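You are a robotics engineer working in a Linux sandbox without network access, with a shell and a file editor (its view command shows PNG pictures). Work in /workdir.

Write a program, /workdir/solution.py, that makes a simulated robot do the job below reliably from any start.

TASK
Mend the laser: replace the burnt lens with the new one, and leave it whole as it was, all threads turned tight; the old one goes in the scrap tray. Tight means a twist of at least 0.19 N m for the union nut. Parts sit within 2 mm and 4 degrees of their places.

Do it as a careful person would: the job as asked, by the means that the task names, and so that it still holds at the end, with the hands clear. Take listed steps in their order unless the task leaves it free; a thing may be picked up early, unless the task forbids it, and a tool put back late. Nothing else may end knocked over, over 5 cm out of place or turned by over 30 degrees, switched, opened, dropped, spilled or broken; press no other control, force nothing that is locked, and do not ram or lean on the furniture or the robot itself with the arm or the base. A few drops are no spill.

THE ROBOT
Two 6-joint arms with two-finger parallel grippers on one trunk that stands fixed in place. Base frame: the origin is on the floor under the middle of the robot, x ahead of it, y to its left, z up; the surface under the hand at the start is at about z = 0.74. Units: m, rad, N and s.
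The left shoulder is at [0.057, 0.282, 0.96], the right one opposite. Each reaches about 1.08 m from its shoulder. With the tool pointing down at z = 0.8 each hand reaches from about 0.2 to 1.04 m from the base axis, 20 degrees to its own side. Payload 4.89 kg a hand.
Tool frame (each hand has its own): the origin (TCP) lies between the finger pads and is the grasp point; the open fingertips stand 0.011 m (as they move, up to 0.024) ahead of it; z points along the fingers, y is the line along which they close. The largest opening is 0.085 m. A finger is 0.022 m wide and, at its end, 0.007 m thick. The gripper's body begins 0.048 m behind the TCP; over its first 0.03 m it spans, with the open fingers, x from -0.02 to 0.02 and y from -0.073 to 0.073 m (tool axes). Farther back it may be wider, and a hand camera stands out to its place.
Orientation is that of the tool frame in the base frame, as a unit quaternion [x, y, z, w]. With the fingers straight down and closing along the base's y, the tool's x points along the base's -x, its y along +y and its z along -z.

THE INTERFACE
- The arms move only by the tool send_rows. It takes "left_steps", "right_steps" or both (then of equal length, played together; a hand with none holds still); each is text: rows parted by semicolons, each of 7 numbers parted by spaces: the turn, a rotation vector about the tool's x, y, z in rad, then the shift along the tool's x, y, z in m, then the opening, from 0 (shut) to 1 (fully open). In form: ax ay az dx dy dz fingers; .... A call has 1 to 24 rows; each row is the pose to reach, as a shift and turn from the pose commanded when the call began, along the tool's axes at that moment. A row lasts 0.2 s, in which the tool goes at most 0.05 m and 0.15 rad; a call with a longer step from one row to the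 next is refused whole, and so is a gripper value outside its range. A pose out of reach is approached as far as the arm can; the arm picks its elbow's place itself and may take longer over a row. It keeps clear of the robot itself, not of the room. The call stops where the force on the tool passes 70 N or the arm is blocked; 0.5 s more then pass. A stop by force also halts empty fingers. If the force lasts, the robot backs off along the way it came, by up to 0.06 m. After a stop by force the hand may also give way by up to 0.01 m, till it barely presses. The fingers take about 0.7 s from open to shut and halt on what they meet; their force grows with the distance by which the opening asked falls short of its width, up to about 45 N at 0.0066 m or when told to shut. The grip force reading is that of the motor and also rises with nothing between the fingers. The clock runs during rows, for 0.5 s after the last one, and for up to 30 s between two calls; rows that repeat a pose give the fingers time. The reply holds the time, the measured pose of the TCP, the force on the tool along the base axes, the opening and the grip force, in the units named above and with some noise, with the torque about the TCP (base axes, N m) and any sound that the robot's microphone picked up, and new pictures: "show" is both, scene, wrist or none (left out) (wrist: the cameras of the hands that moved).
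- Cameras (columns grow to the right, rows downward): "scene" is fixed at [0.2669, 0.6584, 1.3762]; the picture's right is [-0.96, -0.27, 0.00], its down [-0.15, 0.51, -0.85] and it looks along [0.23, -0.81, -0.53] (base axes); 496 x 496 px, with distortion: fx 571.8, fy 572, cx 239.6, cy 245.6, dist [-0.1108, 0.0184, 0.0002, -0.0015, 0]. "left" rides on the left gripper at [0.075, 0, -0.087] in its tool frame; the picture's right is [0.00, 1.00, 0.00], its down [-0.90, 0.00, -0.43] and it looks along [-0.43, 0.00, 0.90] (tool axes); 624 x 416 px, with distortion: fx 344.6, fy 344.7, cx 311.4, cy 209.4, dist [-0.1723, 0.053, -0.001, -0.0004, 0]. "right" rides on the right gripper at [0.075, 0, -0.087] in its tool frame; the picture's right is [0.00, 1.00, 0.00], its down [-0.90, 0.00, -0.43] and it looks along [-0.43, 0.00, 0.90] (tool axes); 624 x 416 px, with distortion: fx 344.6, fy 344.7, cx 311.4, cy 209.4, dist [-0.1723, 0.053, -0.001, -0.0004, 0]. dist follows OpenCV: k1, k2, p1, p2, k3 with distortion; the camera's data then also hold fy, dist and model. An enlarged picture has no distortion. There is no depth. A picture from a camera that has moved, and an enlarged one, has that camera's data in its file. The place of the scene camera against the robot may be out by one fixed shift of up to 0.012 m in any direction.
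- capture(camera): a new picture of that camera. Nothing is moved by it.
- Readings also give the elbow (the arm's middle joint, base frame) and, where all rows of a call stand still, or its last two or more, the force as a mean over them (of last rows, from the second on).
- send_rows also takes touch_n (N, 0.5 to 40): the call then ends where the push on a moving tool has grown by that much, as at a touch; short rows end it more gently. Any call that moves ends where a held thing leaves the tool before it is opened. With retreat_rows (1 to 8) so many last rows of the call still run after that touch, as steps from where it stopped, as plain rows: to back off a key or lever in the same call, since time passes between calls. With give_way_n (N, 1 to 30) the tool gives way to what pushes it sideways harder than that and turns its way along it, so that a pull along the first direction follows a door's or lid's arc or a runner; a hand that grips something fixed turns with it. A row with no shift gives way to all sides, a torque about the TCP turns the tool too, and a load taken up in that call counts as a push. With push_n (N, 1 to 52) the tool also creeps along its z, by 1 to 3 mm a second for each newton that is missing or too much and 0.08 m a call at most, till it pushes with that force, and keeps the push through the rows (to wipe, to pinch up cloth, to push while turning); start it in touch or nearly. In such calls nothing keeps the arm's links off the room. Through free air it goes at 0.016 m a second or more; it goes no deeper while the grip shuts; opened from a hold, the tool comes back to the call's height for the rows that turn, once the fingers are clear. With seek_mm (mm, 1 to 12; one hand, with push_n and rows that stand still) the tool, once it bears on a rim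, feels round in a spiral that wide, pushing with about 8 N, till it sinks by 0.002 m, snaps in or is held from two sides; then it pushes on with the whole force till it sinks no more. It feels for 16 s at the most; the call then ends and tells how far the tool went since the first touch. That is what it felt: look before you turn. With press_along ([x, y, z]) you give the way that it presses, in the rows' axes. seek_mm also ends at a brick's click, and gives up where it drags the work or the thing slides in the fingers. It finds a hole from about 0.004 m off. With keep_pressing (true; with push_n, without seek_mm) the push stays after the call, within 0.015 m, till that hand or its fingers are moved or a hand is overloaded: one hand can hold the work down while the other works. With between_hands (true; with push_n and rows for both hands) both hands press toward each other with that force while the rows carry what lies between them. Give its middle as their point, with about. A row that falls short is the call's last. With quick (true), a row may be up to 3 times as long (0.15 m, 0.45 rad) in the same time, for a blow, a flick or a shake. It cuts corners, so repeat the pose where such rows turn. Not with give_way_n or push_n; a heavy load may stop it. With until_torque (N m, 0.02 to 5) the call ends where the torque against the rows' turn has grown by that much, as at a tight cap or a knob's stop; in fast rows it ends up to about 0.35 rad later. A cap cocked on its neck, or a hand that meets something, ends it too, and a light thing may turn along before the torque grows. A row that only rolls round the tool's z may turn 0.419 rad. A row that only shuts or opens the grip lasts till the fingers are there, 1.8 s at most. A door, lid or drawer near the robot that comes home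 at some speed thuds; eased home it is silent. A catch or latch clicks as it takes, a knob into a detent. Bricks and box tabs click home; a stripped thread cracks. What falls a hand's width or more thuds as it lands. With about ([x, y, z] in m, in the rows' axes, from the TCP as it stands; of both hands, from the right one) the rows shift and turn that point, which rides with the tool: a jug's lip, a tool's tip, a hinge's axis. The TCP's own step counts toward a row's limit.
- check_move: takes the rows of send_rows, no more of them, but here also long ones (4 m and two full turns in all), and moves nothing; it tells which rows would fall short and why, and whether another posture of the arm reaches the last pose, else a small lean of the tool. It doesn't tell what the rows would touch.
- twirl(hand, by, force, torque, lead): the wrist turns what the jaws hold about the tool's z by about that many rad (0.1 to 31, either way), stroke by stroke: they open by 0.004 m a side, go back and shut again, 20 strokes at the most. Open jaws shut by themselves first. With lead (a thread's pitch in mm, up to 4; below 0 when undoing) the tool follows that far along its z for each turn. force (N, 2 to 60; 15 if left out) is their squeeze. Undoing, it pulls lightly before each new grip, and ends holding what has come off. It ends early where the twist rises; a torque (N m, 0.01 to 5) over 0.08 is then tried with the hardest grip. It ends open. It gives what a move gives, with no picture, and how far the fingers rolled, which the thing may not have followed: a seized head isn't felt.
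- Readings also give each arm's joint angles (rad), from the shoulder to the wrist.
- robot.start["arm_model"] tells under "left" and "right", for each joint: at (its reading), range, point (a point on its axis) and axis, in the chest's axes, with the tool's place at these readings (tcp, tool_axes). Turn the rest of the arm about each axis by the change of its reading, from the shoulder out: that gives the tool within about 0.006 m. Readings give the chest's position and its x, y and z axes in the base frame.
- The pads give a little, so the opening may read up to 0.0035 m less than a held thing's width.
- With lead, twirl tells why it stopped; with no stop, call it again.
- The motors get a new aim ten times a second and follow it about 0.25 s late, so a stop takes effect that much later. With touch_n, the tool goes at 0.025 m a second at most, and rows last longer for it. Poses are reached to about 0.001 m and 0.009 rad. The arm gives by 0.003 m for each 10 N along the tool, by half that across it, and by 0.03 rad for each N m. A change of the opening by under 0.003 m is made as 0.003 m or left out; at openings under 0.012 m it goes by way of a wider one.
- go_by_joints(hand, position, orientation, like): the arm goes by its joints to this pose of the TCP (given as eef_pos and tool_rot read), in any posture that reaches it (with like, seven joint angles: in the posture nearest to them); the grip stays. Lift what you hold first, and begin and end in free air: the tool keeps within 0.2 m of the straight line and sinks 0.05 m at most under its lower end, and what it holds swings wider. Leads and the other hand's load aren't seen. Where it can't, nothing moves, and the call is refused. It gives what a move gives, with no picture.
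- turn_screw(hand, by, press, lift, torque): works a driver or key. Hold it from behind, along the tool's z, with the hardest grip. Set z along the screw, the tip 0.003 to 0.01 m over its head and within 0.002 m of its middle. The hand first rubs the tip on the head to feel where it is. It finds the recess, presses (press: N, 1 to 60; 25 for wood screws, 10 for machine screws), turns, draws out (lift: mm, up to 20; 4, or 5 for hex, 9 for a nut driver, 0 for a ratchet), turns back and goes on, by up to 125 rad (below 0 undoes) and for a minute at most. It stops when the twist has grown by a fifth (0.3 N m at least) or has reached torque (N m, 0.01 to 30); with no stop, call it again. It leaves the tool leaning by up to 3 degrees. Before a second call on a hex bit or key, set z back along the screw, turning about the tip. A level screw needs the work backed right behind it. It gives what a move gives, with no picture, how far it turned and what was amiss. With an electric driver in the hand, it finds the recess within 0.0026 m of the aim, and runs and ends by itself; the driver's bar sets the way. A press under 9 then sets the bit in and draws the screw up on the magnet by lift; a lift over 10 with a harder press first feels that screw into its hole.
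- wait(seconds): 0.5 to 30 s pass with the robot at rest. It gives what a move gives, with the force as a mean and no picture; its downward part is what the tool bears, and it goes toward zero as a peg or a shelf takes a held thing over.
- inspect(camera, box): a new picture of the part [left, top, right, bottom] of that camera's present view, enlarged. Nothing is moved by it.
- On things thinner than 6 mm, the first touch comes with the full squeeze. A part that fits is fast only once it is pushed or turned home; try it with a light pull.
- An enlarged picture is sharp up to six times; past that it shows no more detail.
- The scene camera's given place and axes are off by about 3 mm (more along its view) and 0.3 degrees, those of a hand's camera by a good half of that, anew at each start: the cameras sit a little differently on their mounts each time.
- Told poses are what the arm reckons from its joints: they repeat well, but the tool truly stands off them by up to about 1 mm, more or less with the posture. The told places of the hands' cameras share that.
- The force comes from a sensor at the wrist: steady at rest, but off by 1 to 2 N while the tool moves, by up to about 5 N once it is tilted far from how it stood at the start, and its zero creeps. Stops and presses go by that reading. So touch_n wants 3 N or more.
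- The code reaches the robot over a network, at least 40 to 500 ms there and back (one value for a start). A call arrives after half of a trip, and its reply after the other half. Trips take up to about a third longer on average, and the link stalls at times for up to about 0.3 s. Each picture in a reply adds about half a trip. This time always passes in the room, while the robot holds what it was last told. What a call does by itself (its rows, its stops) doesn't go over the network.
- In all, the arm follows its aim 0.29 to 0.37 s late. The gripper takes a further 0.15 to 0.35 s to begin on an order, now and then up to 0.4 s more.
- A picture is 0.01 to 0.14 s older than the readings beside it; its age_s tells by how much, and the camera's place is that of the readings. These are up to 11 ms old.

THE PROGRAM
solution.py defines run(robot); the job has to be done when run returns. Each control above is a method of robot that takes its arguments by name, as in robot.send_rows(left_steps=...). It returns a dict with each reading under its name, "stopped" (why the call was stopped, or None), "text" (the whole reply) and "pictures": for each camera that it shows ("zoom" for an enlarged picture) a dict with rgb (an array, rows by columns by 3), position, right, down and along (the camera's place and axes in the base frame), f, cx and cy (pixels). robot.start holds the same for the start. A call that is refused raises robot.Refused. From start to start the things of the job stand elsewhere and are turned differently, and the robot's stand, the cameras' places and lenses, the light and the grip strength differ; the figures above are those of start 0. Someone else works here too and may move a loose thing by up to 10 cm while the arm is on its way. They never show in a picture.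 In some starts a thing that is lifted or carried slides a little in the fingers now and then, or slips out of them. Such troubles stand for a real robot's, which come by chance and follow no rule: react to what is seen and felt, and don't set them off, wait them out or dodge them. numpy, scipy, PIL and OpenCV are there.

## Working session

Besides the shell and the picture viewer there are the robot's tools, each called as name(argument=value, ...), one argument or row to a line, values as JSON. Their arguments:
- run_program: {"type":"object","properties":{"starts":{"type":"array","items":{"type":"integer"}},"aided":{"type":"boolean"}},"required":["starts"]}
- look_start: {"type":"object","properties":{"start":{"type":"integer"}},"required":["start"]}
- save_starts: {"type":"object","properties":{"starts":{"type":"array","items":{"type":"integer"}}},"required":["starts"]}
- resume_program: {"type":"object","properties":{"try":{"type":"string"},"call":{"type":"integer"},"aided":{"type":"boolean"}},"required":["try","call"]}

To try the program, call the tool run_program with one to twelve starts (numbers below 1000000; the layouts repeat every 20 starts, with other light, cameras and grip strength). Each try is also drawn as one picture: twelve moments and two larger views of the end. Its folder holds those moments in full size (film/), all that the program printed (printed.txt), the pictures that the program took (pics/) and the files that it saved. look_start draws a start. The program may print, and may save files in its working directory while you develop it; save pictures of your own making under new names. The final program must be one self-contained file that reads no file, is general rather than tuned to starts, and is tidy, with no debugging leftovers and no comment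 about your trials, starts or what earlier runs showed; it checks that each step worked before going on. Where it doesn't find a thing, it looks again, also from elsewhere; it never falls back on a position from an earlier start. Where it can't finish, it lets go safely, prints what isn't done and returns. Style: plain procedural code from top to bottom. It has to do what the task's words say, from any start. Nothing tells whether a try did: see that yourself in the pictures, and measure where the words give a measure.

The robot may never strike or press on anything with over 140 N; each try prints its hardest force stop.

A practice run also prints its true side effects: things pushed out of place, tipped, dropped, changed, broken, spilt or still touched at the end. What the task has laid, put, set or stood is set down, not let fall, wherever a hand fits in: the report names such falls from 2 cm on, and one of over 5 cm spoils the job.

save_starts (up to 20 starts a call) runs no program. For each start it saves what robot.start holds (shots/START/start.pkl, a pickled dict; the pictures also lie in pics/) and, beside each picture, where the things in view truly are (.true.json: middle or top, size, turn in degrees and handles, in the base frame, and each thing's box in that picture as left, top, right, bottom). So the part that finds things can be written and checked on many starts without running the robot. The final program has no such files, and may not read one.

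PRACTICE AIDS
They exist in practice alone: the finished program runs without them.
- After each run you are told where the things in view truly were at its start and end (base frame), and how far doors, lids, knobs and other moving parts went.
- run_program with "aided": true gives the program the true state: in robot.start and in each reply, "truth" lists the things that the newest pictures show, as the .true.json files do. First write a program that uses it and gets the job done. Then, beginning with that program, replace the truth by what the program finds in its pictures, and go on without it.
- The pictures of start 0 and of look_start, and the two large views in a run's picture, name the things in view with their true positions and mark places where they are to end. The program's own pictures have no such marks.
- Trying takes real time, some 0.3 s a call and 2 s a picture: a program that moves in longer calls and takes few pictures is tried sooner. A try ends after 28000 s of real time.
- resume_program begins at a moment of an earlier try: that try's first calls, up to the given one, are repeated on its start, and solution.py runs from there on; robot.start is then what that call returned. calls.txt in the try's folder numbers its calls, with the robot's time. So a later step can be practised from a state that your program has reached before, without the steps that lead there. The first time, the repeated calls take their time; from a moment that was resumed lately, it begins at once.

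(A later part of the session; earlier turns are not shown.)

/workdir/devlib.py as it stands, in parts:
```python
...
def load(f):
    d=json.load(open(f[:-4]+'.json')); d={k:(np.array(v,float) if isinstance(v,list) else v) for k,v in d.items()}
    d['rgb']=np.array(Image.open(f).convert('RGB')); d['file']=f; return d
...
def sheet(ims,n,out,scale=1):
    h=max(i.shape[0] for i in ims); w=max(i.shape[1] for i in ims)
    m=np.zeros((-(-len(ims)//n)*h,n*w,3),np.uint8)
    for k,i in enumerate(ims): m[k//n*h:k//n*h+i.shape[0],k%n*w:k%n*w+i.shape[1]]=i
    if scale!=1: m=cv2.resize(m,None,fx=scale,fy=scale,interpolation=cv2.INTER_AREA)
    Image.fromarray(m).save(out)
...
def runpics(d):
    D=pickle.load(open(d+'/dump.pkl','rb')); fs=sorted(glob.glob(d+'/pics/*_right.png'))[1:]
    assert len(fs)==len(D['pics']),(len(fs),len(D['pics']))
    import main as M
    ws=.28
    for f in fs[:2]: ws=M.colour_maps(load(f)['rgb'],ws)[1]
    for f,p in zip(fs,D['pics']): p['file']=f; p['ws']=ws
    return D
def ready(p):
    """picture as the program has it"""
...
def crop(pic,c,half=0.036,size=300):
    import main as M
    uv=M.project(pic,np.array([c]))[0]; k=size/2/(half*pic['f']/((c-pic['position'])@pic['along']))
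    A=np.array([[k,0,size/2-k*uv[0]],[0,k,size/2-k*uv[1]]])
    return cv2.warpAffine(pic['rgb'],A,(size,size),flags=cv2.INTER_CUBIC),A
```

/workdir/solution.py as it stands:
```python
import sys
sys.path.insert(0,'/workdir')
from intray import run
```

run_program(
  starts=[16002,16003,16007,16011],
  aided=true,
)

```text
start 16002: the program ran to its end; ended at 117 s after 68 calls; force stops 1, the hardest at 94 N; side effects: none; picture: runs/036_start16002/film.png
truly, at the start (base frame, m): new lens middle [0.418, 0.096, 0.748], turned -71.0 degrees; outer cone middle [0.43, -0.035, 0.876], turned -90.0 degrees; union nut middle [0.43, -0.035, 0.839], turned -90.0 degrees; scrap tray top [0.5, -0.183, 0.744], turned 65.0 degrees; blue tray middle [0.505, 0.308, 0.757], turned -90.0 degrees; nozzle tip middle [0.355, 0.212, 0.756], turned 90.0 degrees; sample box left lid wing middle [0.593, -0.398, 0.741], turned to 0.0 degrees (shut 90.0, open 0.0); sample box left back ear middle [0.499, -0.389, 0.741], turned to 0.0 degrees (shut 90.0, open 0.0); box leaflet middle [0.819, -0.5, 0.873], turned -90.0 degrees; black sample mount middle [0.45, -0.3, 0.75], turned -90.0 degrees; head leaflet middle [0.723, -0.049, 0.873], turned -96.0 degrees; nozzle tip middle [0.305, 0.212, 0.756], turned 90.0 degrees; sample box lid middle [0.591, -0.5, 0.741], turned to 0.0 degrees (shut 90.0, open 0.0); sample box back wall middle [0.5, -0.5, 0.741], turned to -0.0 degrees (shut 90.0, open 0.0); sample box lid flap middle [0.677, -0.5, 0.741], turned to 0.0 degrees (shut 90.0, open 0.0); scrap tray middle [0.5, -0.183, 0.752], turned -115.0 degrees
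truly, at the end (base frame, m): new lens middle [0.553, -0.031, 0.748], turned -41.0 degrees; inner cone middle [0.43, -0.035, 0.867], turned -90.0 degrees; outer cone middle [0.43, -0.035, 0.876], turned -90.0 degrees; union nut middle [0.43, -0.035, 0.839], turned -90.0 degrees; scrap tray top [0.5, -0.183, 0.744], turned 65.0 degrees; head leaflet middle [0.723, -0.049, 0.873], turned -96.0 degrees; scrap tray middle [0.5, -0.183, 0.752], turned -115.0 degrees; black sample mount middle [0.45, -0.3, 0.75], turned -90.0 degrees; blue tray middle [0.505, 0.308, 0.757], turned -90.0 degrees; nozzle tip middle [0.355, 0.212, 0.756], turned 90.0 degrees; nozzle tip middle [0.355, 0.262, 0.756], turned 90.0 degrees; green sample mount middle [0.34, -0.3, 0.75], turned -90.0 degrees
truly, parts that move: sample box left lid wing turns from 90 (shut) to 0 (open) degrees: 0 at the start, 0 to 0 on the way, 0 at the end; sample box left back ear turns from 90 (shut) to 0 (open) degrees: 0 at the start, 0 to 0 on the way, 0 at the end; sample box lid turns from 90 (shut) to 0 (open) degrees: 0 at the start, 0 to 0 on the way, 0 at the end; sample box back wall turns from 90 (shut) to 0 (open) degrees: -0 at the start, -0 to -0 on the way, -0 at the end; sample box lid flap turns from 90 (shut) to 0 (open) degrees: 0 at the start, 0 to 0 on the way, 0 at the end; sample box left side turns from 90 (shut) to 0 (open) degrees: 0 at the start, 0 to 0 on the way, 0 at the end; sample box left front ear turns from 90 (shut) to 0 (open) degrees: 0 at the start, 0 to 0 on the way, 0 at the end
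Stopped: the arm met something on its way. Not done: unscrew the nut; take the rings and cones off; put the burnt lens in the scrap tray; fit the new lens; put the rings and cones back; put the nut back; tighten the nut.

start 16003: the program ran to its end; ended at 712 s after 374 calls; force stops 0; side effects: none; picture: runs/036_start16003/film.png
truly, at the start (base frame, m): new lens middle [0.638, 0.118, 0.748], turned 112.0 degrees; outer cone middle [0.53, 0.065, 0.876], turned -90.0 degrees; union nut middle [0.53, 0.065, 0.839], turned -90.0 degrees; scrap tray top [0.637, -0.054, 0.744], turned 107.0 degrees; blue tray middle [0.605, 0.408, 0.757], turned -90.0 degrees; black sample mount middle [0.55, -0.2, 0.75], turned -90.0 degrees; nozzle tip middle [0.455, 0.362, 0.756], turned 90.0 degrees; scrap tray middle [0.637, -0.054, 0.752], turned -73.0 degrees; green sample mount middle [0.44, -0.2, 0.75], turned -90.0 degrees; nozzle tip middle [0.455, 0.312, 0.756], turned 90.0 degrees; nozzle tip middle [0.405, 0.362, 0.756], turned 90.0 degrees; sample box left side middle [0.503, -0.289, 0.741], turned to 0.0 degrees (shut 90.0, open 0.0); sample box left back ear middle [0.599, -0.289, 0.741], turned to 0.0 degrees (shut 90.0, open 0.0); nozzle tip middle [0.405, 0.312, 0.756], turned 90.0 degrees; sample box left front ear middle [0.406, -0.289, 0.741], turned to 0.0 degrees (shut 90.0, open 0.0); head leaflet middle [0.844, 0.093, 0.873], turned -94.0 degrees
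truly, at the end (base frame, m): new lens middle [0.715, -0.007, 0.748], turned -177.0 degrees; outer cone middle [0.53, 0.065, 0.876], turned -90.0 degrees; union nut middle [0.53, 0.065, 0.839], turned -90.0 degrees; scrap tray top [0.646, -0.062, 0.744], turned 107.0 degrees; green sample mount middle [0.44, -0.2, 0.75], turned -90.0 degrees; black sample mount middle [0.55, -0.2, 0.75], turned -90.0 degrees; sample box left side middle [0.503, -0.289, 0.741], turned to 0.0 degrees (shut 90.0, open 0.0); sample box left front ear middle [0.406, -0.289, 0.741], turned to 0.0 degrees (shut 90.0, open 0.0); scrap tray middle [0.646, -0.062, 0.752], turned -73.0 degrees; sample box left back ear middle [0.599, -0.289, 0.741], turned to 0.0 degrees (shut 90.0, open 0.0); nozzle tip middle [0.455, 0.362, 0.756], turned 90.0 degrees; nozzle tip middle [0.405, 0.362, 0.756], turned 90.0 degrees; nozzle tip middle [0.355, 0.362, 0.756], turned 90.0 degrees; nozzle tip middle [0.455, 0.312, 0.756], turned 90.0 degrees; blue tray middle [0.605, 0.408, 0.757], turned -90.0 degrees; nozzle tip middle [0.405, 0.312, 0.756], turned 90.0 degrees
truly, parts that move: sample box left side turns from 90 (shut) to 0 (open) degrees: 0 at the start, 0 to 0 on the way, 0 at the end; sample box left back ear turns from 90 (shut) to 0 (open) degrees: 0 at the start, 0 to 0 on the way, 0 at the end; sample box left front ear turns from 90 (shut) to 0 (open) degrees: 0 at the start, 0 to 0 on the way, 0 at the end; sample box left lid wing turns from 90 (shut) to 0 (open) degrees: 0 at the start, 0 to 0 on the way, 0 at the end; sample box lid turns from 90 (shut) to 0 (open) degrees: 0 at the start, 0 to 0 on the way, 0 at the end; sample box back wall turns from 90 (shut) to 0 (open) degrees: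 -0 at the start, -0 to -0 on the way, -0 at the end; sample box lid flap turns from 90 (shut) to 0 (open) degrees: 0 at the start, 0 to 0 on the way, 0 at the end
Stopped: the burnt lens was not found. Not done: unscrew the nut; take the rings and cones off; put the burnt lens in the scrap tray; fit the new lens; put the rings and cones back; put the nut back; tighten the nut.

start 16007: the program ran to its end; ended at 872 s after 608 calls; force stops 0; side effects: none; picture: runs/036_start16007/film.png
truly, at the start (base frame, m): new lens middle [0.809, -0.054, 0.748], turned 102.0 degrees; outer cone middle [0.78, 0.065, 0.876], turned -90.0 degrees; union nut middle [0.78, 0.065, 0.839], turned -90.0 degrees; scrap tray top [0.906, -0.086, 0.744], turned 91.0 degrees; nozzle tip middle [0.605, 0.312, 0.756], turned 90.0 degrees; nozzle tip middle [0.655, 0.312, 0.756], turned 90.0 degrees; nozzle tip middle [0.605, 0.362, 0.756], turned 90.0 degrees; nozzle tip middle [0.705, 0.312, 0.756], turned 90.0 degrees; nozzle tip middle [0.655, 0.362, 0.756], turned 90.0 degrees; sample box left front ear middle [0.656, -0.289, 0.741], turned to 0.0 degrees (shut 90.0, open 0.0); green sample mount middle [0.69, -0.2, 0.75], turned -90.0 degrees; nozzle tip middle [0.705, 0.362, 0.756], turned 90.0 degrees; sample box inner wall middle [0.612, -0.4, 0.741], turned to 0.0 degrees (shut 90.0, open 0.0); sample box wall top middle [0.634, -0.4, 0.741], turned to 0.0 degrees (shut 90.0, open 0.0); sample box front wall middle [0.657, -0.4, 0.741], turned to -0.0 degrees (shut 90.0, open 0.0); sample box left side middle [0.753, -0.289, 0.741], turned to 0.0 degrees (shut 90.0, open 0.0)
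truly, at the end (base frame, m): new lens middle [0.918, -0.122, 0.752], turned 64.0 degrees; outer cone middle [0.78, 0.065, 0.876], turned -90.0 degrees; union nut middle [0.78, 0.065, 0.839], turned -90.0 degrees; scrap tray top [0.919, -0.123, 0.744], turned 92.0 degrees; green sample mount middle [0.69, -0.2, 0.75], turned -90.0 degrees; black sample mount middle [0.8, -0.2, 0.75], turned -90.0 degrees; sample box left side middle [0.753, -0.289, 0.741], turned to 0.0 degrees (shut 90.0, open 0.0); sample box left front ear middle [0.656, -0.289, 0.741], turned to 0.0 degrees (shut 90.0, open 0.0); scrap tray middle [0.919, -0.123, 0.752], turned -88.0 degrees; sample box left back ear middle [0.849, -0.289, 0.741], turned to 0.0 degrees (shut 90.0, open 0.0); nozzle tip middle [0.605, 0.362, 0.756], turned 90.0 degrees; sample box middle [0.753, -0.4, 0.741], turned -90.0 degrees; sample box left lid wing middle [0.943, -0.298, 0.741], turned to 0.0 degrees (shut 90.0, open 0.0); sample box front wall middle [0.657, -0.4, 0.741], turned to -0.0 degrees (shut 90.0, open 0.0); sample box wall top middle [0.634, -0.4, 0.741], turned to 0.0 degrees (shut 90.0, open 0.0); sample box inner wall middle [0.612, -0.4, 0.741], turned to 0.0 degrees (shut 90.0, open 0.0)
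truly, parts that move: sample box left front ear turns from 90 (shut) to 0 (open) degrees: 0 at the start, 0 to 0 on the way, 0 at the end; sample box inner wall turns from 90 (shut) to 0 (open) degrees: 0 at the start, 0 to 0 on the way, 0 at the end; sample box wall top turns from 90 (shut) to 0 (open) degrees: 0 at the start, 0 to 0 on the way, 0 at the end; sample box front wall turns from 90 (shut) to 0 (open) degrees: -0 at the start, -0 to -0 on the way, -0 at the end; sample box left side turns from 90 (shut) to 0 (open) degrees: 0 at the start, 0 to 0 on the way, 0 at the end; sample box left back ear turns from 90 (shut) to 0 (open) degrees: 0 at the start, 0 to 0 on the way, 0 at the end; sample box left lid wing turns from 90 (shut) to 0 (open) degrees: 0 at the start, 0 to 0 on the way, 0 at the end; sample box back wall turns from 90 (shut) to 0 (open) degrees: -0 at the start, -0 to -0 on the way, -0 at the end
Stopped: the burnt lens was not found. Not done: unscrew the nut; take the rings and cones off; put the burnt lens in the scrap tray; fit the new lens; put the rings and cones back; put the nut back; tighten the nut.

start 16011: the program ran to its end; ended at 319 s after 189 calls; force stops 0; side effects: none; picture: runs/036_start16011/film.png
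truly, at the start (base frame, m): new lens middle [0.62, 0.089, 0.748], turned 39.0 degrees; outer cone middle [0.53, 0.065, 0.876], turned -90.0 degrees; union nut middle [0.53, 0.065, 0.839], turned -90.0 degrees; scrap tray top [0.651, -0.093, 0.744], turned 100.0 degrees; black sample mount middle [0.55, -0.2, 0.75], turned -90.0 degrees; green sample mount middle [0.44, -0.2, 0.75], turned -90.0 degrees; nozzle tip middle [0.455, 0.312, 0.756], turned 90.0 degrees; nozzle tip middle [0.455, 0.362, 0.756], turned 90.0 degrees; scrap tray middle [0.651, -0.093, 0.752], turned -80.0 degrees; sample box left side middle [0.503, -0.289, 0.741], turned to 0.0 degrees (shut 90.0, open 0.0); nozzle tip middle [0.405, 0.312, 0.756], turned 90.0 degrees; nozzle tip middle [0.405, 0.362, 0.756], turned 90.0 degrees; sample box left back ear middle [0.599, -0.289, 0.741], turned to 0.0 degrees (shut 90.0, open 0.0); blue tray middle [0.605, 0.408, 0.757], turned -90.0 degrees; sample box left front ear middle [0.406, -0.289, 0.741], turned to 0.0 degrees (shut 90.0, open 0.0); nozzle tip middle [0.355, 0.312, 0.756], turned 90.0 degrees
truly, at the end (base frame, m): new lens middle [0.629, -0.11, 0.762], turned -165.0 degrees; outer cone middle [0.53, 0.065, 0.876], turned -90.0 degrees; union nut middle [0.53, 0.065, 0.839], turned -90.0 degrees; scrap tray top [0.651, -0.095, 0.744], turned 100.0 degrees; green sample mount middle [0.44, -0.2, 0.75], turned -90.0 degrees; black sample mount middle [0.55, -0.2, 0.75], turned -90.0 degrees; sample box left side middle [0.503, -0.289, 0.741], turned to 0.0 degrees (shut 90.0, open 0.0); scrap tray middle [0.651, -0.095, 0.752], turned -80.0 degrees; sample box left front ear middle [0.406, -0.289, 0.741], turned to 0.0 degrees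 (shut 90.0, open 0.0); sample box left back ear middle [0.599, -0.289, 0.741], turned to 0.0 degrees (shut 90.0, open 0.0); nozzle tip middle [0.455, 0.362, 0.756], turned 90.0 degrees; nozzle tip middle [0.405, 0.362, 0.756], turned 90.0 degrees; sample box middle [0.503, -0.4, 0.741], turned -90.0 degrees; sample box left lid wing middle [0.693, -0.298, 0.741], turned to 0.0 degrees (shut 90.0, open 0.0); sample box front wall middle [0.407, -0.4, 0.741], turned to -0.0 degrees (shut 90.0, open 0.0); nozzle tip middle [0.355, 0.362, 0.756], turned 90.0 degrees
truly, parts that move: sample box left side turns from 90 (shut) to 0 (open) degrees: 0 at the start, 0 to 0 on the way, 0 at the end; sample box left back ear turns from 90 (shut) to 0 (open) degrees: 0 at the start, 0 to 0 on the way, 0 at the end; sample box left front ear turns from 90 (shut) to 0 (open) degrees: 0 at the start, 0 to 0 on the way, 0 at the end; sample box left lid wing turns from 90 (shut) to 0 (open) degrees: 0 at the start, 0 to 0 on the way, 0 at the end; sample box lid turns from 90 (shut) to 0 (open) degrees: 0 at the start, 0 to 0 on the way, 0 at the end; sample box back wall turns from 90 (shut) to 0 (open) degrees: -0 at the start, -0 to -0 on the way, -0 at the end; sample box lid flap turns from 90 (shut) to 0 (open) degrees: 0 at the start, 0 to 0 on the way, 0 at the end; sample box front wall turns from 90 (shut) to 0 (open) degrees: -0 at the start, -0 to -0 on the way, -0 at the end
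Stopped: the burnt lens was not found. Not done: unscrew the nut; take the rings and cones off; put the burnt lens in the scrap tray; fit the new lens; put the rings and cones back; put the nut back; tighten the nut.
```

```bash
cd /workdir && cp v/main_v6.py solution.py; for s in 16002 16003 16007 16011; do echo == $s; grep -E "DROP|DONE|NATURAL|!!" runs/036_start$s/log.txt | cut -c1-160; done; tail -45 runs/036_start16002/log.txt | cut -c1-210
```

```text
== 16002
!! locate_tray Stuck the arm met something on its way
== 16003
DROP lens[-26, -14, 0] tilt 0 tray[637, -54] -73
DONE lens[1, -1, 0] tilt 0 tray[651, -67] -73 calls 72
DROP lens[30, 5, 0] tilt 0 tray[651, -68] -73
DONE lens[2, -1, 0] tilt 0 tray[647, -61] -73 calls 58
DROP lens[-17, -3, 0] tilt 0 tray[647, -61] -73
DONE lens[1, -1, 0] tilt 0 tray[647, -61] -73 calls 61
DROP lens[-32, 82, -4] tilt 180 tray[646, -62] -73
  !! locate Stuck the burnt lens was not found
!! scrap Stuck the burnt lens was not found
== 16007
  !! reach_for Slipped 
!! take Slipped 
NATURAL
DROP lens[-12, -156, -4] tilt 0 tray[906, -86] -89
DONE lens[-2, -1, 0] tilt 0 tray[906, -86] -89 calls 51
DROP lens[-12, -4, 0] tilt 0 tray[906, -86] -89
DONE lens[-1, -1, 0] tilt 0 tray[906, -86] -89 calls 47
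DROP lens[-36, -9, 10] tilt 31 tray[906, -86] -89
    !! reach_for Slipped 
  !! take Slipped 
DONE lens[0, -1, 0] tilt 0 tray[920, -131] -88 calls 170
DROP lens[14, 4, 0] tilt 0 tray[920, -134] -88
DONE lens[0, 1, 0] tilt 0 tray[918, -125] -88 calls 71
DROP lens[11, -15, 0] tilt 180 tray[917, -125] -88
DONE lens[-1, -1, 0] tilt 180 tray[919, -123] -88 calls 66
!! locate Stuck the burnt lens was not found
== 16011
DROP lens[-28, -17, 0] tilt 0 tray[651, -93] -80
DONE lens[2, -2, 0] tilt 0 tray[652, -94] -80 calls 58
DROP lens[11, -24, 10] tilt 29 tray[651, -95] -80
  !! locate Stuck the burnt lens was not found
!! scrap Stuck the burnt lens was not found
    #48 t83.5 send  n2 p [417.7  95.  929.6] F [0.2, 0.9, -0.7] Tz -0.01 w 0.0621 g 0.1 
    #49 t84.6 send  n1 p [417.9  95.3 929.7] F [0.3, 0.8, -0.5] Tz -0.01 w 0.0621 g 0.3 
    #50 t86.2 send  n4 p [417.1  96.5 787.3] F [-0.1, -0.1, 0.0] Tz 0.0 w 0.0621 g 0.1 
    #51 capture taken
    << fit_rims (<burnt foot [417.4  95.4 739.3] tilt 0 hd 0>, 0.222)
    #52 t87.8 send  n1 p [417.2  96.5 784.6] F [-0.3, -0.7, 0.1] Tz 0.0 w 0.0621 g 0.1 
    #53 t89.7 send {'touch_n': 5} n5 p [418.1  95.6 763.6] F [-0.5, 0.4, 0.3] Tz 0.0 w 0.0621 g 0.1 
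  << reach_for <burnt foot [417.4  95.4 739.3] tilt 0 hd 0>  cpu0.1
  #54 t92.2 send  n2 p [418.1  95.6 763.5] F [-0.7, 0.5, 0.3] Tz 0.01 w 0.0435 g 24.7 
  >> lift  0.016
    #55 t93.6 send  n3 p [417.9  95.5 779.7] F [0.3, -0.1, -1.2] Tz -0.03 w 0.0435 g 24.7 
    TRUTH new(418, 96, 756, 0)
    #56 capture taken
    << fit_rims (<burnt foot [417.4  95.4 755.5] tilt 0 hd 32>, 0.229)
    << fit_rims (<burnt foot [417.4  95.5 755.7] tilt 0 hd -86>, 0.230)
    << look_at_load True foot [-0.1 -0.  24.2] tilt 0.1 cpu0.1
>> locate_tray 
  #57 t95.9 send  n4 p [417.8  95.4 855. ] F [-0.1, 0.2, -0.7] Tz -0.01 w 0.0435 g 24.7 
  TRUTH new(417, 95, 831, 0)
  #58 t98.3 send  n12 p [441.6  16.8 871.5] F [-1.3, 5.1, 0.8] Tz -0.13 w 0.0435 g 24.4 stops so far: 1, the hardest at 94 N|stopped in row 6 (right hand): the force on the tool passed its limit at 94 N (the re
  TRUTH new(441, 18, 846, 3)
!! locate_tray Stuck the arm met something on its way
>> withdraw 
  >> park 
    << parking_pose ([553.3 -31.6 739.8], -0.986)  cpu0.2
    >> set_down  [553.3 -31.6 739.8] -0.986 0.001
      #59 t100.4 send  n5 p [552.4 -30.8 855.3] F [-0.1, 0.5, -0.5] Tz 0.0 w 0.0435 g 24.4 stops so far: 1, the hardest at 94 N
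      TRUTH new(552, -31, 831, 0)
      #60 t101.9 send  n3 p [552.7 -30.7 793.3] F [0.3, 1.0, -0.1] Tz 0.01 w 0.0435 g 25.0 stops so far: 1, the hardest at 94 N
      TRUTH new(552, -31, 770, 0)
      #61 capture taken
      << fit_rims (<burnt foot [552.3 -31.3 769.5] tilt 0 hd 104>, 0.237)
      << fit_rims (<burnt foot [552.3 -31.4 769.3] tilt 1 hd 113>, 0.236)
      << look_at_load True foot [-0.1 -0.  23.8] tilt 0.1 cpu0.2
      #62 t104.8 send {'touch_n': 4} n7 p [553.6 -31.4 769.7] F [0.2, 0.1, -0.3] Tz 0.01 w 0.0435 g 24.6 stops so far: 1, the hardest at 94 N
      TRUTH new(553, -31, 746, 0)
      #63 t107.3 send {'touch_n': 4} n21 p [553.3 -31.3 763.7] F [0.5, 0.1, 0.6] Tz 0.0 w 0.0435 g 24.5 stops so far: 1, the hardest at 94 N|stopped in row 9 (right hand): the force on the tool changed by as mu
      TRUTH new(553, -31, 740, 0)
      >> let_go 
        #64 t109.0 send  n2 p [553.3 -31.3 763.7] F [0.5, 0.0, 0.0] Tz 0.01 w 0.048 g 0.1 stops so far: 1, the hardest at 94 N
        #65 t110.7 send  n2 p [553.3 -31.3 763.7] F [0.4, 0.2, -0.1] Tz 0.01 w 0.0579 g 0.0 stops so far: 1, the hardest at 94 N
        #66 t111.9 send  n2 p [553.3 -31.5 785.9] F [0.2, 0.3, -1.4] Tz -0.02 w 0.0579 g 0.1 stops so far: 1, the hardest at 94 N
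    << set_down True  cpu0.2
  #67 t113.6 send  n2 p [553.3 -31.5 786. ] F [0.3, 0.4, -1.1] Tz 0.0 w 0.072 g 0.0 stops so far: 1, the hardest at 94 N
  #68 t116.7 send  n11 p [ 552.8  -32.5 1040.1] F [0.3, 0.4, -0.7] Tz -0.01 w 0.072 g 0.0 stops so far: 1, the hardest at 94 N
```

```bash
cd /workdir && for s in 16003 16007 16011; do echo == $s; grep -E -B3 -A3 "push_n" runs/036_start$s/log.txt | cut -c1-200 | head -50; done
```

```text
== 16003
    #82 t153.2 send  n2 p [644.4 -52.8 910.3] F [0.0, 0.1, 0.4] Tz 0.01 w 0.0 g 27.7 
    #83 t156.1 send  n9 p [616.4 -33.2 791. ] F [-0.4, -0.5, 0.3] Tz 0.01 w 0.0 g 27.6 
    #84 t159.1 send {'touch_n': 4} n24 p [616.5 -33.1 783.7] F [-0.5, -0.1, 0.9] Tz 0.02 w 0.0 g 27.2 stopped in row 10 (right hand): the force on the tool changed by as much as was asked; the command
    #85 t163.3 send {'push_n': 4} n16 p [637.7 -54.4 783.7] F [-1.3, 1.1, 4.2] Tz 0.0 w 0.0 g 23.8 
    TRUTH new(637, -53, 744, 0) tray(645, -61, 740, 0)
    #86 t165.5 send  n5 p [637.7 -55.1 822.3] F [-0.3, 0.0, -0.4] Tz -0.01 w 0.0 g 27.9 
    >> locate  (burnt lens)
--
    #96 t185.5 send  n2 p [647.9 -54.9 909.8] F [-0.1, 0.1, 0.3] Tz 0.01 w 0.0 g 26.3 
    #97 t188.3 send  n8 p [637.4 -53.  790. ] F [-0.4, -0.1, 0.4] Tz 0.02 w 0.0 g 26.3 
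    #98 t191.3 send {'touch_n': 4} n24 p [638.  -53.1 783.9] F [-0.1, -0.6, 1.2] Tz 0.02 w 0.0 g 23.9 stopped in row 10 (right hand): the force on the tool changed by as much as was asked; the command
    #99 t193.8 send {'push_n': 4} n7 p [645.3 -60.9 783.8] F [-0.6, 1.3, 4.4] Tz 0.02 w 0.0 g 24.0 
    TRUTH new(644, -60, 744, 0) tray(651, -67, 740, 0)
    #100 t195.9 send  n5 p [644.8 -62.  822. ] F [0.3, 0.2, -0.8] Tz -0.01 w 0.0 g 26.3 
    TRUTH new(644, -61, 744, 0)
--
    #181 t339.0 send  n2 p [657.3 -66.1 910.3] F [-0.2, -0.2, 0.5] Tz 0.03 w 0.0 g 26.5 
    #182 t341.9 send  n9 p [664.7 -95.6 791.7] F [0.0, 0.1, 0.3] Tz 0.02 w 0.0 g 26.6 
    #183 t345.2 send {'touch_n': 4} n24 p [664.9 -95.3 783.8] F [0.4, -0.2, 1.0] Tz 0.03 w 0.0 g 23.3 stopped in row 12 (right hand): the force on the tool changed by as much as was asked; the command
    #184 t349.5 send {'push_n': 4} n16 p [651.6 -70.1 783.7] F [0.9, -1.2, 2.9] Tz 0.03 w 0.0 g 24.3 
    TRUTH new(652, -71, 744, 0) tray(647, -61, 740, 0)
    #185 t351.6 send  n5 p [650.3 -69.5 822. ] F [-0.2, 0.1, -0.7] Tz 0.01 w 0.0 g 25.6 
    TRUTH new(652, -70, 744, 0)
--
    #265 t496.3 send  n2 p [654.7 -60.  910.3] F [0.0, -0.1, 0.1] Tz 0.04 w 0.0 g 25.8 
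    #266 t499.3 send  n9 p [638.8 -46.4 792. ] F [-0.3, 0.0, 0.4] Tz 0.03 w 0.0 g 25.3 
    #267 t502.6 send {'touch_n': 4} n24 p [639.1 -46.5 783.7] F [0.0, -0.4, 0.6] Tz 0.03 w 0.0 g 25.9 stopped in row 12 (right hand): the force on the tool changed by as much as was asked; the command
    #268 t505.5 send {'push_n': 4} n9 p [647.7 -61.  783.6] F [-1.1, 1.4, 4.2] Tz 0.03 w 0.0 g 25.8 
    TRUTH new(647, -61, 744, 0)
    #269 t507.6 send  n5 p [647.5 -61.8 822.2] F [0.2, -0.2, -0.6] Tz 0.01 w 0.0 g 25.9 
    >> locate  (burnt lens)
== 16007
    #226 t301.2 send  n2 p [ 888.3 -111.3  910.2] F [0.1, 0.5, 0.0] Tz 0.03 w 0.0 g 28.0 
    #227 t303.4 send  n8 p [895.7 -49.6 812.1] F [0.3, 0.0, -0.2] Tz 0.04 w 0.0 g 28.6 
    #228 t307.4 send {'touch_n': 4} n24 p [895.3 -48.8 799. ] F [0.2, 0.6, 1.0] Tz 0.03 w 0.0 g 28.1 stopped in row 17 (right hand): the force on the tool changed by as much as was asked; the commande
    #229 t312.9 send {'push_n': 4} n24 p [903.2 -95.4 768.4] F [0.6, 1.8, 2.1] Tz 0.01 w 0.0 g 24.6 
    TRUTH new(897, -52, 740, 30) tray(907, -87, 740, 0)
    #230 t314.4 send {'push_n': 4} n4 p [ 905.4 -103.7  768.1] F [0.0, 1.7, 3.4] Tz 0.01 w 0.0 g 24.8 
    TRUTH new(898, -60, 740, 30) tray(908, -96, 740, 0)
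    #231 t316.0 send  n5 p [ 905.4 -104.3  805.8] F [0.3, 0.3, -0.3] Tz 0.03 w 0.0 g 27.9 
    >> locate  (burnt lens)
--
    #252 t349.2 send  n8 p [897.7 -59.9 805.9] F [0.1, 0.1, 0.0] Tz 0.03 w 0.0 g 27.9 
    #253 t352.1 send {'touch_n': 4} n24 p [897.7 -59.9 798.3] F [0.0, 0.5, 0.9] Tz 0.04 w 0.0 g 28.1 stopped in row 12 (right hand): the force on the tool changed by as much as was asked; the commande
    TRUTH new(899, -61, 740, 30) tray(909, -96, 740, 0)
    #254 t357.4 send {'push_n': 4} n23 p [ 906.5 -103.4  768.3] F [0.0, 0.8, 0.0] Tz 0.03 w 0.0 g 27.9 
    TRUTH new(899, -62, 739, 29)
    #255 t359.0 send  n5 p [ 906.9 -103.6  807.6] F [-0.1, 0.5, -0.6] Tz -0.01 w 0.0 g 28.1 
    TRUTH new(899, -62, 740, 29)
--
    #275 t390.2 send  n2 p [ 889.  -113.7  910.1] F [0.1, 0.5, -0.2] Tz 0.02 w 0.0 g 25.2 
    #276 t392.5 send  n8 p [898.7 -61.6 807. ] F [0.1, 0.6, 0.1] Tz 0.02 w 0.0 g 24.8 
    #277 t395.9 send {'touch_n': 4} n24 p [898.3 -61.8 797.5] F [-0.2, 0.1, 0.9] Tz 0.01 w 0.0 g 25.3 stopped in row 14 (right hand): the force on the tool changed by as much as was asked; the command
    #278 t400.6 send {'push_n': 4} n20 p [906.8 -98.6 784.2] F [-0.1, 2.3, 4.6] Tz -0.01 w 0.0 g 24.6 
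    TRUTH new(904, -84, 744, 0) tray(913, -110, 740, 0)
    #279 t402.2 send  n5 p [906.9 -99.  822.9] F [0.2, 0.3, -0.9] Tz 0.02 w 0.0 g 25.2 
    >> locate  (burnt lens)
--
    #311 t446.5 send  n2 p [ 889.2 -114.   910.4] F [-0.2, 0.3, -0.4] Tz 0.02 w 0.0 g 21.7 
    #312 t449.0 send  n9 p [904.3 -82.6 792.1] F [0.8, 0.4, 0.1] Tz 0.02 w 0.0 g 21.7 
    #313 t451.9 send {'touch_n': 4} n24 p [904.6 -82.7 784.1] F [-0.4, 0.2, 0.9] Tz 0.03 w 0.0 g 23.9 stopped in row 12 (right hand): the force on the tool changed by as much as was asked; the command
    #314 t455.3 send {'push_n': 4} n14 p [ 912.4 -108.   784. ] F [-0.6, 1.6, 4.0] Tz 0.02 w 0.0 g 22.5 
    TRUTH new(912, -106, 744, 0) tray(919, -125, 740, 0)
    #315 t457.0 send  n5 p [ 912.5 -108.5  822.1] F [0.4, 0.8, -0.3] Tz 0.0 w 0.0 g 21.6 
    >> locate  (burnt lens)
--
    #328 t475.6 send  n2 p [ 891.5 -120.1  910.4] F [-0.3, 0.5, -0.6] Tz 0.03 w 0.0 g 28.0 
    #329 t478.1 send  n9 p [ 911.5 -106.4  791.8] F [-0.2, 0.3, -0.2] Tz 0.02 w 0.0 g 28.2 
    #330 t481.1 send {'touch_n': 4} n24 p [ 911.8 -106.4  784.1] F [-0.6, 0.1, 0.9] Tz 0.03 w 0.0 g 28.3 stopped in row 12 (right hand): the force on the tool changed by as much as was asked; the comm
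    #331 t483.8 send {'push_n': 4} n10 p [ 916.9 -124.9  784.1] F [-0.1, 2.5, 3.6] Tz 0.02 w 0.0 g 24.6 
    TRUTH new(917, -124, 744, 0) tray(920, -131, 740, 0)
    #332 t485.5 send  n5 p [ 916.9 -125.1  822.5] F [-0.2, 0.3, -0.8] Tz 0.03 w 0.0 g 28.3 
    >> locate  (burnt lens)
--
    #426 t604.8 send  n2 p [ 898.9 -142.5  910.4] F [0.1, 0.5, 0.1] Tz 0.04 w 0.0 g 28.2 
    #427 t607.2 send  n9 p [ 923.8 -148.2  791.8] F [-0.2, 0.6, 0.3] Tz 0.02 w 0.0 g 28.0 
    #428 t610.3 send {'touch_n': 4} n24 p [ 923.8 -147.9  784.2] F [0.1, 0.6, 0.4] Tz 0.02 w 0.0 g 28.4 stopped in row 12 (right hand): the force on the tool changed by as much as was asked; the comma
    #429 t612.5 send {'push_n': 4} n8 p [ 919.7 -133.1  784.2] F [0.7, -0.7, 3.3] Tz 0.02 w 0.0 g 27.5 
    TRUTH new(920, -135, 744, 0) tray(918, -126, 740, 0)
    #430 t614.2 send  n5 p [ 919.6 -133.   822.2] F [0.0, 0.7, -0.2] Tz 0.02 w 0.0 g 27.8 
    TRUTH tray(917, -126, 740, 0)
--
== 16011
    #82 t125.3 send  n2 p [656.  -88.6 910. ] F [0.5, -0.1, 0.5] Tz 0.0 w 0.0 g 33.2 
    #83 t127.9 send  n9 p [629.3 -68.4 791.3] F [0.1, -0.3, 0.4] Tz 0.01 w 0.0 g 32.9 
    #84 t130.5 send {'touch_n': 4} n24 p [629.7 -68.1 783.8] F [0.0, -0.5, 1.5] Tz 0.0 w 0.0 g 30.4 stopped in row 10 (right hand): the force on the tool changed by as much as was asked; the commanded
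    #85 t134.7 send {'push_n': 4} n17 p [650.1 -93.3 783.7] F [-0.8, 1.7, 3.1] Tz 0.01 w 0.0 g 31.0 
    TRUTH new(650, -92, 744, 0) tray(652, -94, 740, 0)
    #86 t136.5 send  n5 p [650.5 -93.6 822.4] F [0.4, -0.1, -0.5] Tz -0.01 w 0.0 g 33.3 
    TRUTH new(650, -93, 744, 0)
```

```bash
cd /workdir && awk '/DONE lens\[-1, -1, 0\] tilt 180/{f=1} f' runs/036_start16007/log.txt | grep -E "<<|>>|!!|TRUTH|DONE" | cut -c1-190 | head -50; echo; awk '/DROP lens\[11, -24/{f=1} f' runs/036_start16011/log.txt | grep -E "<<|>>|!!|TRUTH|DONE" | cut -c1-190 | head -30; echo;  awk '/DROP lens\[-32, 82/{f=1} f' runs/036_start16003/log.txt | grep -E "<<|>>|!!|TRUTH|DONE" | cut -c1-190 | head -30; grep -E "recognise" runs/036_start16007/log.txt | cut -c1-150; cat devlib.py
```

```text
DONE lens[-1, -1, 0] tilt 180 tray[919, -123] -88 calls 66
>> locate  (burnt lens)
  << recognise n18 None merit 0.000 pic132 cpu1.5
  << blobs ()  cpu0.1
  << blobs ()  cpu0.0
  << blobs ((burnt lens, [ 916.2 -120.1  740.3]))  cpu0.0
  << recognise n18 None merit 0.000 pic137 cpu1.4
  << blobs ()  cpu0.1
  << blobs ()  cpu0.0
  << blobs ((burnt lens, [ 916.2 -120.1  740.3]))  cpu0.0
  << blobs ()  cpu0.0
  << blobs ()  cpu0.0
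  << blobs ((burnt lens, [ 916.2 -120.1  740.3]))  cpu0.0
  << blobs ()  cpu0.0
  << blobs ()  cpu0.0
  << blobs ((burnt lens, [ 916.2 -120.1  740.3]))  cpu0.0
!! locate Stuck the burnt lens was not found
>> withdraw 

>> scrap  (burnt lens)
  >> locate  (burnt lens)
    << blobs ((burnt lens, [ 629.5 -111.4  740.1]))  cpu0.0
    << recognise n18 None merit 0.000 pic41 cpu1.3
    << blobs ()  cpu0.0
    << blobs ((burnt lens, [ 629.5 -111.4  740.1]))  cpu0.0
    << blobs ()  cpu0.0
    << blobs ((burnt lens, [ 624.5 -106.4  740.1]))  cpu0.0
    << blobs ((burnt lens, [ 629.5 -111.4  740.1]))  cpu0.0
    << blobs ((burnt lens, [ 629.5 -111.4  740.1]))  cpu0.0
    << blobs ()  cpu0.0
    << blobs ((burnt lens, [ 629.5 -111.4  740.1]))  cpu0.0
    << blobs ()  cpu0.0
    << blobs ((burnt lens, [ 624.5 -106.4  740.1]))  cpu0.0
    << blobs ((burnt lens, [ 629.5 -111.4  740.1]))  cpu0.0
  !! locate Stuck the burnt lens was not found
!! scrap Stuck the burnt lens was not found
>> withdraw 

>> scrap  (burnt lens)
  >> locate  (burnt lens)
    << blobs ((burnt lens, [707.9  -5.9 740.1]))  cpu0.0
    << recognise n18 None merit 0.000 pic84 cpu1.3
    << blobs ((burnt lens, [702.9  -0.9 740.1]))  cpu0.0
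    << blobs ((burnt lens, [707.9  -5.9 740.1]))  cpu0.0
    << blobs ()  cpu0.0
    << blobs ()  cpu0.0
    << blobs ((burnt lens, [707.9 -10.9 740.1]))  cpu0.0
    << blobs ((burnt lens, [707.9  -5.9 740.1]))  cpu0.0
    << blobs ((burnt lens, [707.9  -0.9 740.1]))  cpu0.0
    << blobs ((burnt lens, [707.9  -5.9 740.1]))  cpu0.0
    << blobs ()  cpu0.0
    << blobs ()  cpu0.0
    << blobs ((burnt lens, [707.9 -10.9 740.1]))  cpu0.0
  !! locate Stuck the burnt lens was not found
!! scrap Stuck the burnt lens was not found
>> withdraw 
  << recognise n1 <nut+outer foot [781.2  64.9 801.6] tilt 0 hd 0> merit 0.231 pic2 cpu0.3
  << recognise n18 <new foot [809.6 -54.3 739.7] tilt 0 hd 0> merit 0.172 pic10 cpu1.7
  << recognise n18 <burnt foot [809.9 -54.1 739.8] tilt 0 hd 0> merit 0.179 pic14 cpu1.7
    << recognise n18 None merit 0.000 pic18 cpu0.2
    << recognise n18 <burnt foot [750.7 -77.2 739.6] tilt 0 hd 0> merit 0.175 pic21 cpu1.6
    << recognise n18 <burnt foot [904.2 -84.  744.7] tilt 0 hd 0> merit 0.167 pic28 cpu1.7
  << recognise n18 <burnt foot [904.3 -84.  744.4] tilt 0 hd 0> merit 0.162 pic30 cpu1.6
    << recognise n18 <burnt foot [902.  -73.4 743.5] tilt 0 hd 0> merit 0.162 pic37 cpu1.8
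    << recognise n18 <burnt foot [904.1 -84.9 744.7] tilt 0 hd 0> merit 0.157 pic45 cpu1.4
  << recognise n18 <burnt foot [904.  -84.8 744.8] tilt 0 hd 0> merit 0.158 pic47 cpu1.5
    << recognise n18 <burnt foot [895.7 -43.9 756.8] tilt 42 hd -92> merit 0.116 pic54 cpu1.5
      << recognise n18 None merit 0.000 pic58 cpu1.1
      << recognise n18 <burnt foot [899.8 -56.1 752.5] tilt 29 hd -106> merit 0.117 pic61 cpu1.4
      << recognise n18 None merit 0.000 pic64 cpu1.1
      << recognise n18 <burnt foot [898.9 -57.7 754.5] tilt 30 hd -91> merit 0.153 pic67 cpu1.5
      << recognise n18 <burnt foot [904.5 -84.4 744. ] tilt 0 hd 0> merit 0.175 pic70 cpu2.2
    << recognise n18 <burnt foot [904.5 -83.2 744.1] tilt 0 hd 0> merit 0.176 pic74 cpu1.4
      << recognise n18 <burnt foot [ 911.9 -106.3  744.2] tilt 0 hd 0> merit 0.182 pic77 cpu1.4
      << recognise n18 <burnt foot [ 917.1 -124.2  744.2] tilt 0 hd 0> merit 0.173 pic80 cpu1.5
    << recognise n18 <burnt foot [ 919.6 -130.8  744.3] tilt 0 hd 0> merit 0.171 pic88 cpu1.4
  << recognise n18 <burnt foot [ 919.7 -131.2  743.4] tilt 0 hd 0> merit 0.172 pic90 cpu1.4
    << recognise n18 <burnt foot [ 924.1 -148.   743.6] tilt 0 hd 0> merit 0.173 pic99 cpu1.4
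      << recognise n18 <burnt foot [ 920.6 -134.6  744. ] tilt 0 hd 0> merit 0.169 pic103 cpu1.4
    << recognise n18 <burnt foot [ 919.4 -124.3  744. ] tilt 0 hd 0> merit 0.184 pic110 cpu1.5
  << recognise n18 <burnt foot [ 919.4 -124.7  744.4] tilt 0 hd 0> merit 0.173 pic112 cpu1.5
    << recognise n18 <burnt foot [ 902.5 -137.4  759.3] tilt 180 hd 0> merit 0.115 pic121 cpu1.5
      << recognise n18 <burnt foot [ 915.4 -124.8  760.2] tilt 180 hd 0> merit 0.088 pic124 cpu1.6
    << recognise n18 <burnt foot [ 917.7 -121.5  760.7] tilt 180 hd 0> merit 0.083 pic130 cpu1.7
  << recognise n18 None merit 0.000 pic132 cpu1.5
  << recognise n18 None merit 0.000 pic137 cpu1.4
import json, glob, pickle, numpy as np, cv2
from PIL import Image
def load(f):
    d=json.load(open(f[:-4]+'.json')); d={k:(np.array(v,float) if isinstance(v,list) else v) for k,v in d.items()}
    d['rgb']=np.array(Image.open(f).convert('RGB')); d['file']=f; return d
def truth0(s):
    T={}
    for f in glob.glob(f'/workdir/shots/{s%20}/pics/*.true.json'):
        for o in json.load(open(f))['things']: T[o['name']]=o
    return T
def sheet(ims,n,out,scale=1):
    h=max(i.shape[0] for i in ims); w=max(i.shape[1] for i in ims)
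    m=np.zeros((-(-len(ims)//n)*h,n*w,3),np.uint8)
    for k,i in enumerate(ims): m[k//n*h:k//n*h+i.shape[0],k%n*w:k%n*w+i.shape[1]]=i
    if scale!=1: m=cv2.resize(m,None,fx=scale,fy=scale,interpolation=cv2.INTER_AREA)
    Image.fromarray(m).save(out)
def toolframe(p):
    a=np.arctan2(.43,.9); 
    x=-np.cos(a)*p['down']-np.sin(a)*p['along']; z=-np.sin(a)*p['down']+np.cos(a)*p['along']; y=p['right']
    return p['position']-.075*x+.087*z,np.stack([x,y,z],1)
def overlay(pic,part,foot,axis,half=None,scale=None,size=380,txt=''):
    import vis
    pts,uv,seen=vis.rims_in_sight(pic,part,foot,axis)
    c=(uv.reshape(-1,2).min(0)+uv.reshape(-1,2).max(0))/2; half=half or np.ptp(uv.reshape(-1,2),axis=0).max()*.6; k=size/2/half
    M=np.array([[k,0,size/2-k*c[0]],[0,k,size/2-k*c[1]]])
    im=cv2.warpAffine((255*(pic['rgb']/255.)**0.7).astype(np.uint8),M,(size,size),flags=cv2.INTER_CUBIC)
    for q in uv[:,::2][seen[:,::2]]: cv2.circle(im,tuple(np.rint((M@[*q,1])*8).astype(int)),6,(0,255,0),-1,cv2.LINE_AA,3)
    cv2.putText(im,txt,(3,14),0,.45,(0,0,255),1,cv2.LINE_AA)
    return im
def runpics(d):
    D=pickle.load(open(d+'/dump.pkl','rb')); fs=sorted(glob.glob(d+'/pics/*_right.png'))[1:]
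    assert len(fs)==len(D['pics']),(len(fs),len(D['pics']))
    import main as M
    ws=.28
    for f in fs[:2]: ws=M.colour_maps(load(f)['rgb'],ws)[1]
    for f,p in zip(fs,D['pics']): p['file']=f; p['ws']=ws
    return D
def ready(p):
    """picture as the program has it"""
    import main as M
    from scipy.spatial.transform import Rotation as R
    q=load(p['file']); q['position']=q['position']+R.from_quat(p['quat']).apply(p['cam']); q.update(M.colour_maps(q['rgb'],p.get('ws',.28))[0])
    half=p['width']/2-0.004; t=R.from_quat(p['quat'])
    (l,top),(r,_)=M.project(q,p['position']+t.apply([[0.016,-half,0.024],[0.016,half,0.024]]))
    q['open']=np.ones(q['rgb'].shape[:2],np.float32); q['open'][int(top):,:int(l)]=q['open'][int(top):,int(r):]=0
    q['tcp']=p['position']; q['gradient']=M.gradients(q['rgb']); return q
def crop(pic,c,half=0.036,size=300):
    import main as M
    uv=M.project(pic,np.array([c]))[0]; k=size/2/(half*pic['f']/((c-pic['position'])@pic['along']))
    A=np.array([[k,0,size/2-k*uv[0]],[0,k,size/2-k*uv[1]]])
    return cv2.warpAffine(pic['rgb'],A,(size,size),flags=cv2.INTER_CUBIC),A
```

```bash
cd /workdir && cat > t26.py <<'E'
import numpy as np, cv2, devlib as L, main as M
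ims=[]
cases=[('runs/036_start16007',[130,131]),('runs/036_start16007',[119,120]),('runs/036_start16003',[82,83]),('runs/036_start16011',[39,40])]
for d,ks in cases:
    D=L.runpics(d); pics=[L.ready(D['pics'][k]) for k in ks]
    t=D['pics'][ks[-1]]['full']['new lens']; c=np.array(t['centre']); print(d,t)
    for p in pics:
        im,A=L.crop(p,c); ims.append(im)
        ims.append(np.dstack([cv2.warpAffine((p[k]*255).astype(np.uint8),A,(300,300)) for k in ('red','pale','dark')]))
L.sheet(ims,4,'o.png')
E
python t26.py
```

```text
Traceback (most recent call last):
  File "/workdir/t26.py", line 5, in <module>
    D=L.runpics(d); pics=[L.ready(D['pics'][k]) for k in ks]
  File "/workdir/devlib.py", line 32, in runpics
    assert len(fs)==len(D['pics']),(len(fs),len(D['pics']))
           ^^^^^^^^^^^^^^^^^^^^^^^
AssertionError: (156, 146)
```

View /workdir/o.png

```text
The path /workdir/o.png does not exist. Please provide a valid path.
```

```bash
cd /workdir && ls runs/036_start16011/pics | head -8; python - <<'E'
import pickle
D=pickle.load(open('/workdir/runs/036_start16011/dump.pkl','rb')); print([p['n'] for p in D['pics']])
E
grep capture runs/036_start16011/log.txt | awk '{print $1}' | tr '\n' ' '
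```

```text
000_left.json
000_left.png
000_right.json
000_right.png
000_scene.json
000_scene.png
004_right.json
004_right.png
[4, 6, 8, 10, 12, 15, 22, 25, 30, 32, 35, 38, 44, 46, 51, 56, 59, 67, 70, 75, 77, 81, 89, 91, 95, 100, 105, 108, 111, 120, 123, 125, 129, 131, 136, 141, 144, 152, 155, 160, 162, 165, 167, 170, 172, 174, 176, 178, 180, 183, 185, 187]
#4 #6 #8 #10 #12 #15 #22 #25 #30 #32 #35 #38 #44 #46 #51 #56 #59 #67 #68 #70 #75 #77 #81 #89 #91 #95 #100 #105 #108 #111 #120 #123 #125 #126 #129 #131 #136 #141 #144 #152 #153 #155 #160 #162 #165 #167 #170 #172 #174 #176 #178 #180 #183 #185 #187 
```

```bash
cd /workdir && python - <<'E'
s=open('devlib.py').read()
s=s.replace("""fs=sorted(glob.glob(d+'/pics/*_right.png'))[1:]
    assert len(fs)==len(D['pics']),(len(fs),len(D['pics']))""","""fs=[d+'/pics/%03d_right.png'%p['n'] for p in D['pics']]""")
open('devlib.py','w').write(s)
E
python t26.py
```

```text
Traceback (most recent call last):
  File "/workdir/t26.py", line 5, in <module>
    D=L.runpics(d); pics=[L.ready(D['pics'][k]) for k in ks]
  File "/workdir/devlib.py", line 34, in runpics
    for f in fs[:2]: ws=M.colour_maps(load(f)['rgb'],ws)[1]
                                      ~~~~^^^
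  File "/workdir/devlib.py", line 4, in load
    d=json.load(open(f[:-4]+'.json')); d={k:(np.array(v,float) if isinstance(v,list) else v) for k,v in d.items()}
                ~~~~^^^^^^^^^^^^^^^^
FileNotFoundError: [Errno 2] No such file or directory: 'runs/036_start16007/pics/004_right.json'
```

View /workdir/o.png

```text
The path /workdir/o.png does not exist. Please provide a valid path.
```

```bash
cd /workdir && ls runs/036_start16007/pics | grep png | head -12 | tr '\n' ' '; python - <<'E'
import pickle
D=pickle.load(open('/workdir/runs/036_start16007/dump.pkl','rb')); print([p['n'] for p in D['pics']][:12])
E
head -12 runs/036_start16007/calls.txt | cut -c1-100;  head -12 runs/036_start16007/log.txt | cut -c1-100
```

```text
000_left.png 000_right.png 000_scene.png 005_right.png 007_right.png 009_right.png 012_right.png 014_right.png 018_right.png 027_right.png 031_right.png 036_right.png [4, 6, 8, 10, 12, 15, 22, 25, 30, 32, 35, 38]
1 2.4 s send_rows
2 3.4 s send_rows
3 6.2 s send_rows
4 6.3 s capture
5 8.6 s send_rows
6 8.7 s capture
7 10.3 s send_rows
8 10.4 s capture
9 14.4 s send_rows
10 14.5 s capture
11 17.8 s send_rows
12 17.9 s capture
TRUTH new(809, -54, 740, 0) cone(780, 65, 859, 0) nut(780, 65, 804, 0)
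#1 t2.4 send   p [ 549.7 -266.2 1138.5] F [-0.1, 0.0, 0.2] Tz 0.02 w 0.0851 g 0.0 
>> find_head 
  #2 t3.4 send  n1 p [ 549.8 -266.  1138.4] F [0.4, 0.0, 0.3] Tz 0.01 w 0.0851 g 0.1 
  #3 t6.2 send  n7 p [ 500.5   -0.7 1119.6] F [-0.1, 0.1, 0.0] Tz 0.01 w 0.0851 g 0.1 
  #4 capture taken
  #5 t8.6 send  n7 p [ 750.4   44.3 1060.7] F [-0.2, -0.3, 0.1] Tz 0.04 w 0.0851 g 0.0 
  TRUTH tray(906, -86, 740, 0)
  #6 capture taken
  TRUTH inner(780, 65, 849, 0)
  << recognise n1 <nut+outer foot [781.2  64.9 801.6] tilt 0 hd 0> merit 0.231 pic2 cpu0.3
<< find_head [781.2  64.9 740. ]  cpu0.5
```

```bash
cd /workdir && python - <<'E'
s=open('devlib.py').read()
s=s.replace("""fs=[d+'/pics/%03d_right.png'%p['n'] for p in D['pics']]""","""fs=sorted(glob.glob(d+'/pics/*_right.png'),key=lambda f:int(f.split('/')[-1].split('_')[0]))[1:]
    ns=[int(l.split()[0][1:]) for l in open(d+'/log.txt') if ' capture' in l and l.split()[0][0]=='#']; by=dict(zip(ns,fs)); fs=[by[p['n']] for p in D['pics']]""")
open('devlib.py','w').write(s)
E
python t26.py
```

```text
runs/036_start16007 {'name': 'new lens', 'centre': [0.918, -0.122, 0.752], 'size': [0.044, 0.044, 0.016], 'yaw': 64.0, 'tilt': 180, 'foot_top_z': [0.744, 0.76]}
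runs/036_start16007 {'name': 'new lens', 'centre': [0.902, -0.137, 0.752], 'size': [0.044, 0.044, 0.016], 'yaw': 132.0, 'tilt': 180, 'foot_top_z': [0.744, 0.76]}
runs/036_start16003 {'name': 'new lens', 'centre': [0.715, -0.007, 0.748], 'size': [0.044, 0.044, 0.016], 'yaw': -177.0, 'tilt': 180, 'foot_top_z': [0.74, 0.756]}
runs/036_start16011 {'name': 'new lens', 'centre': [0.629, -0.11, 0.762], 'size': [0.044, 0.044, 0.016], 'yaw': -165.0, 'tilt': 29, 'foot_top_z': [0.743, 0.78]}
```

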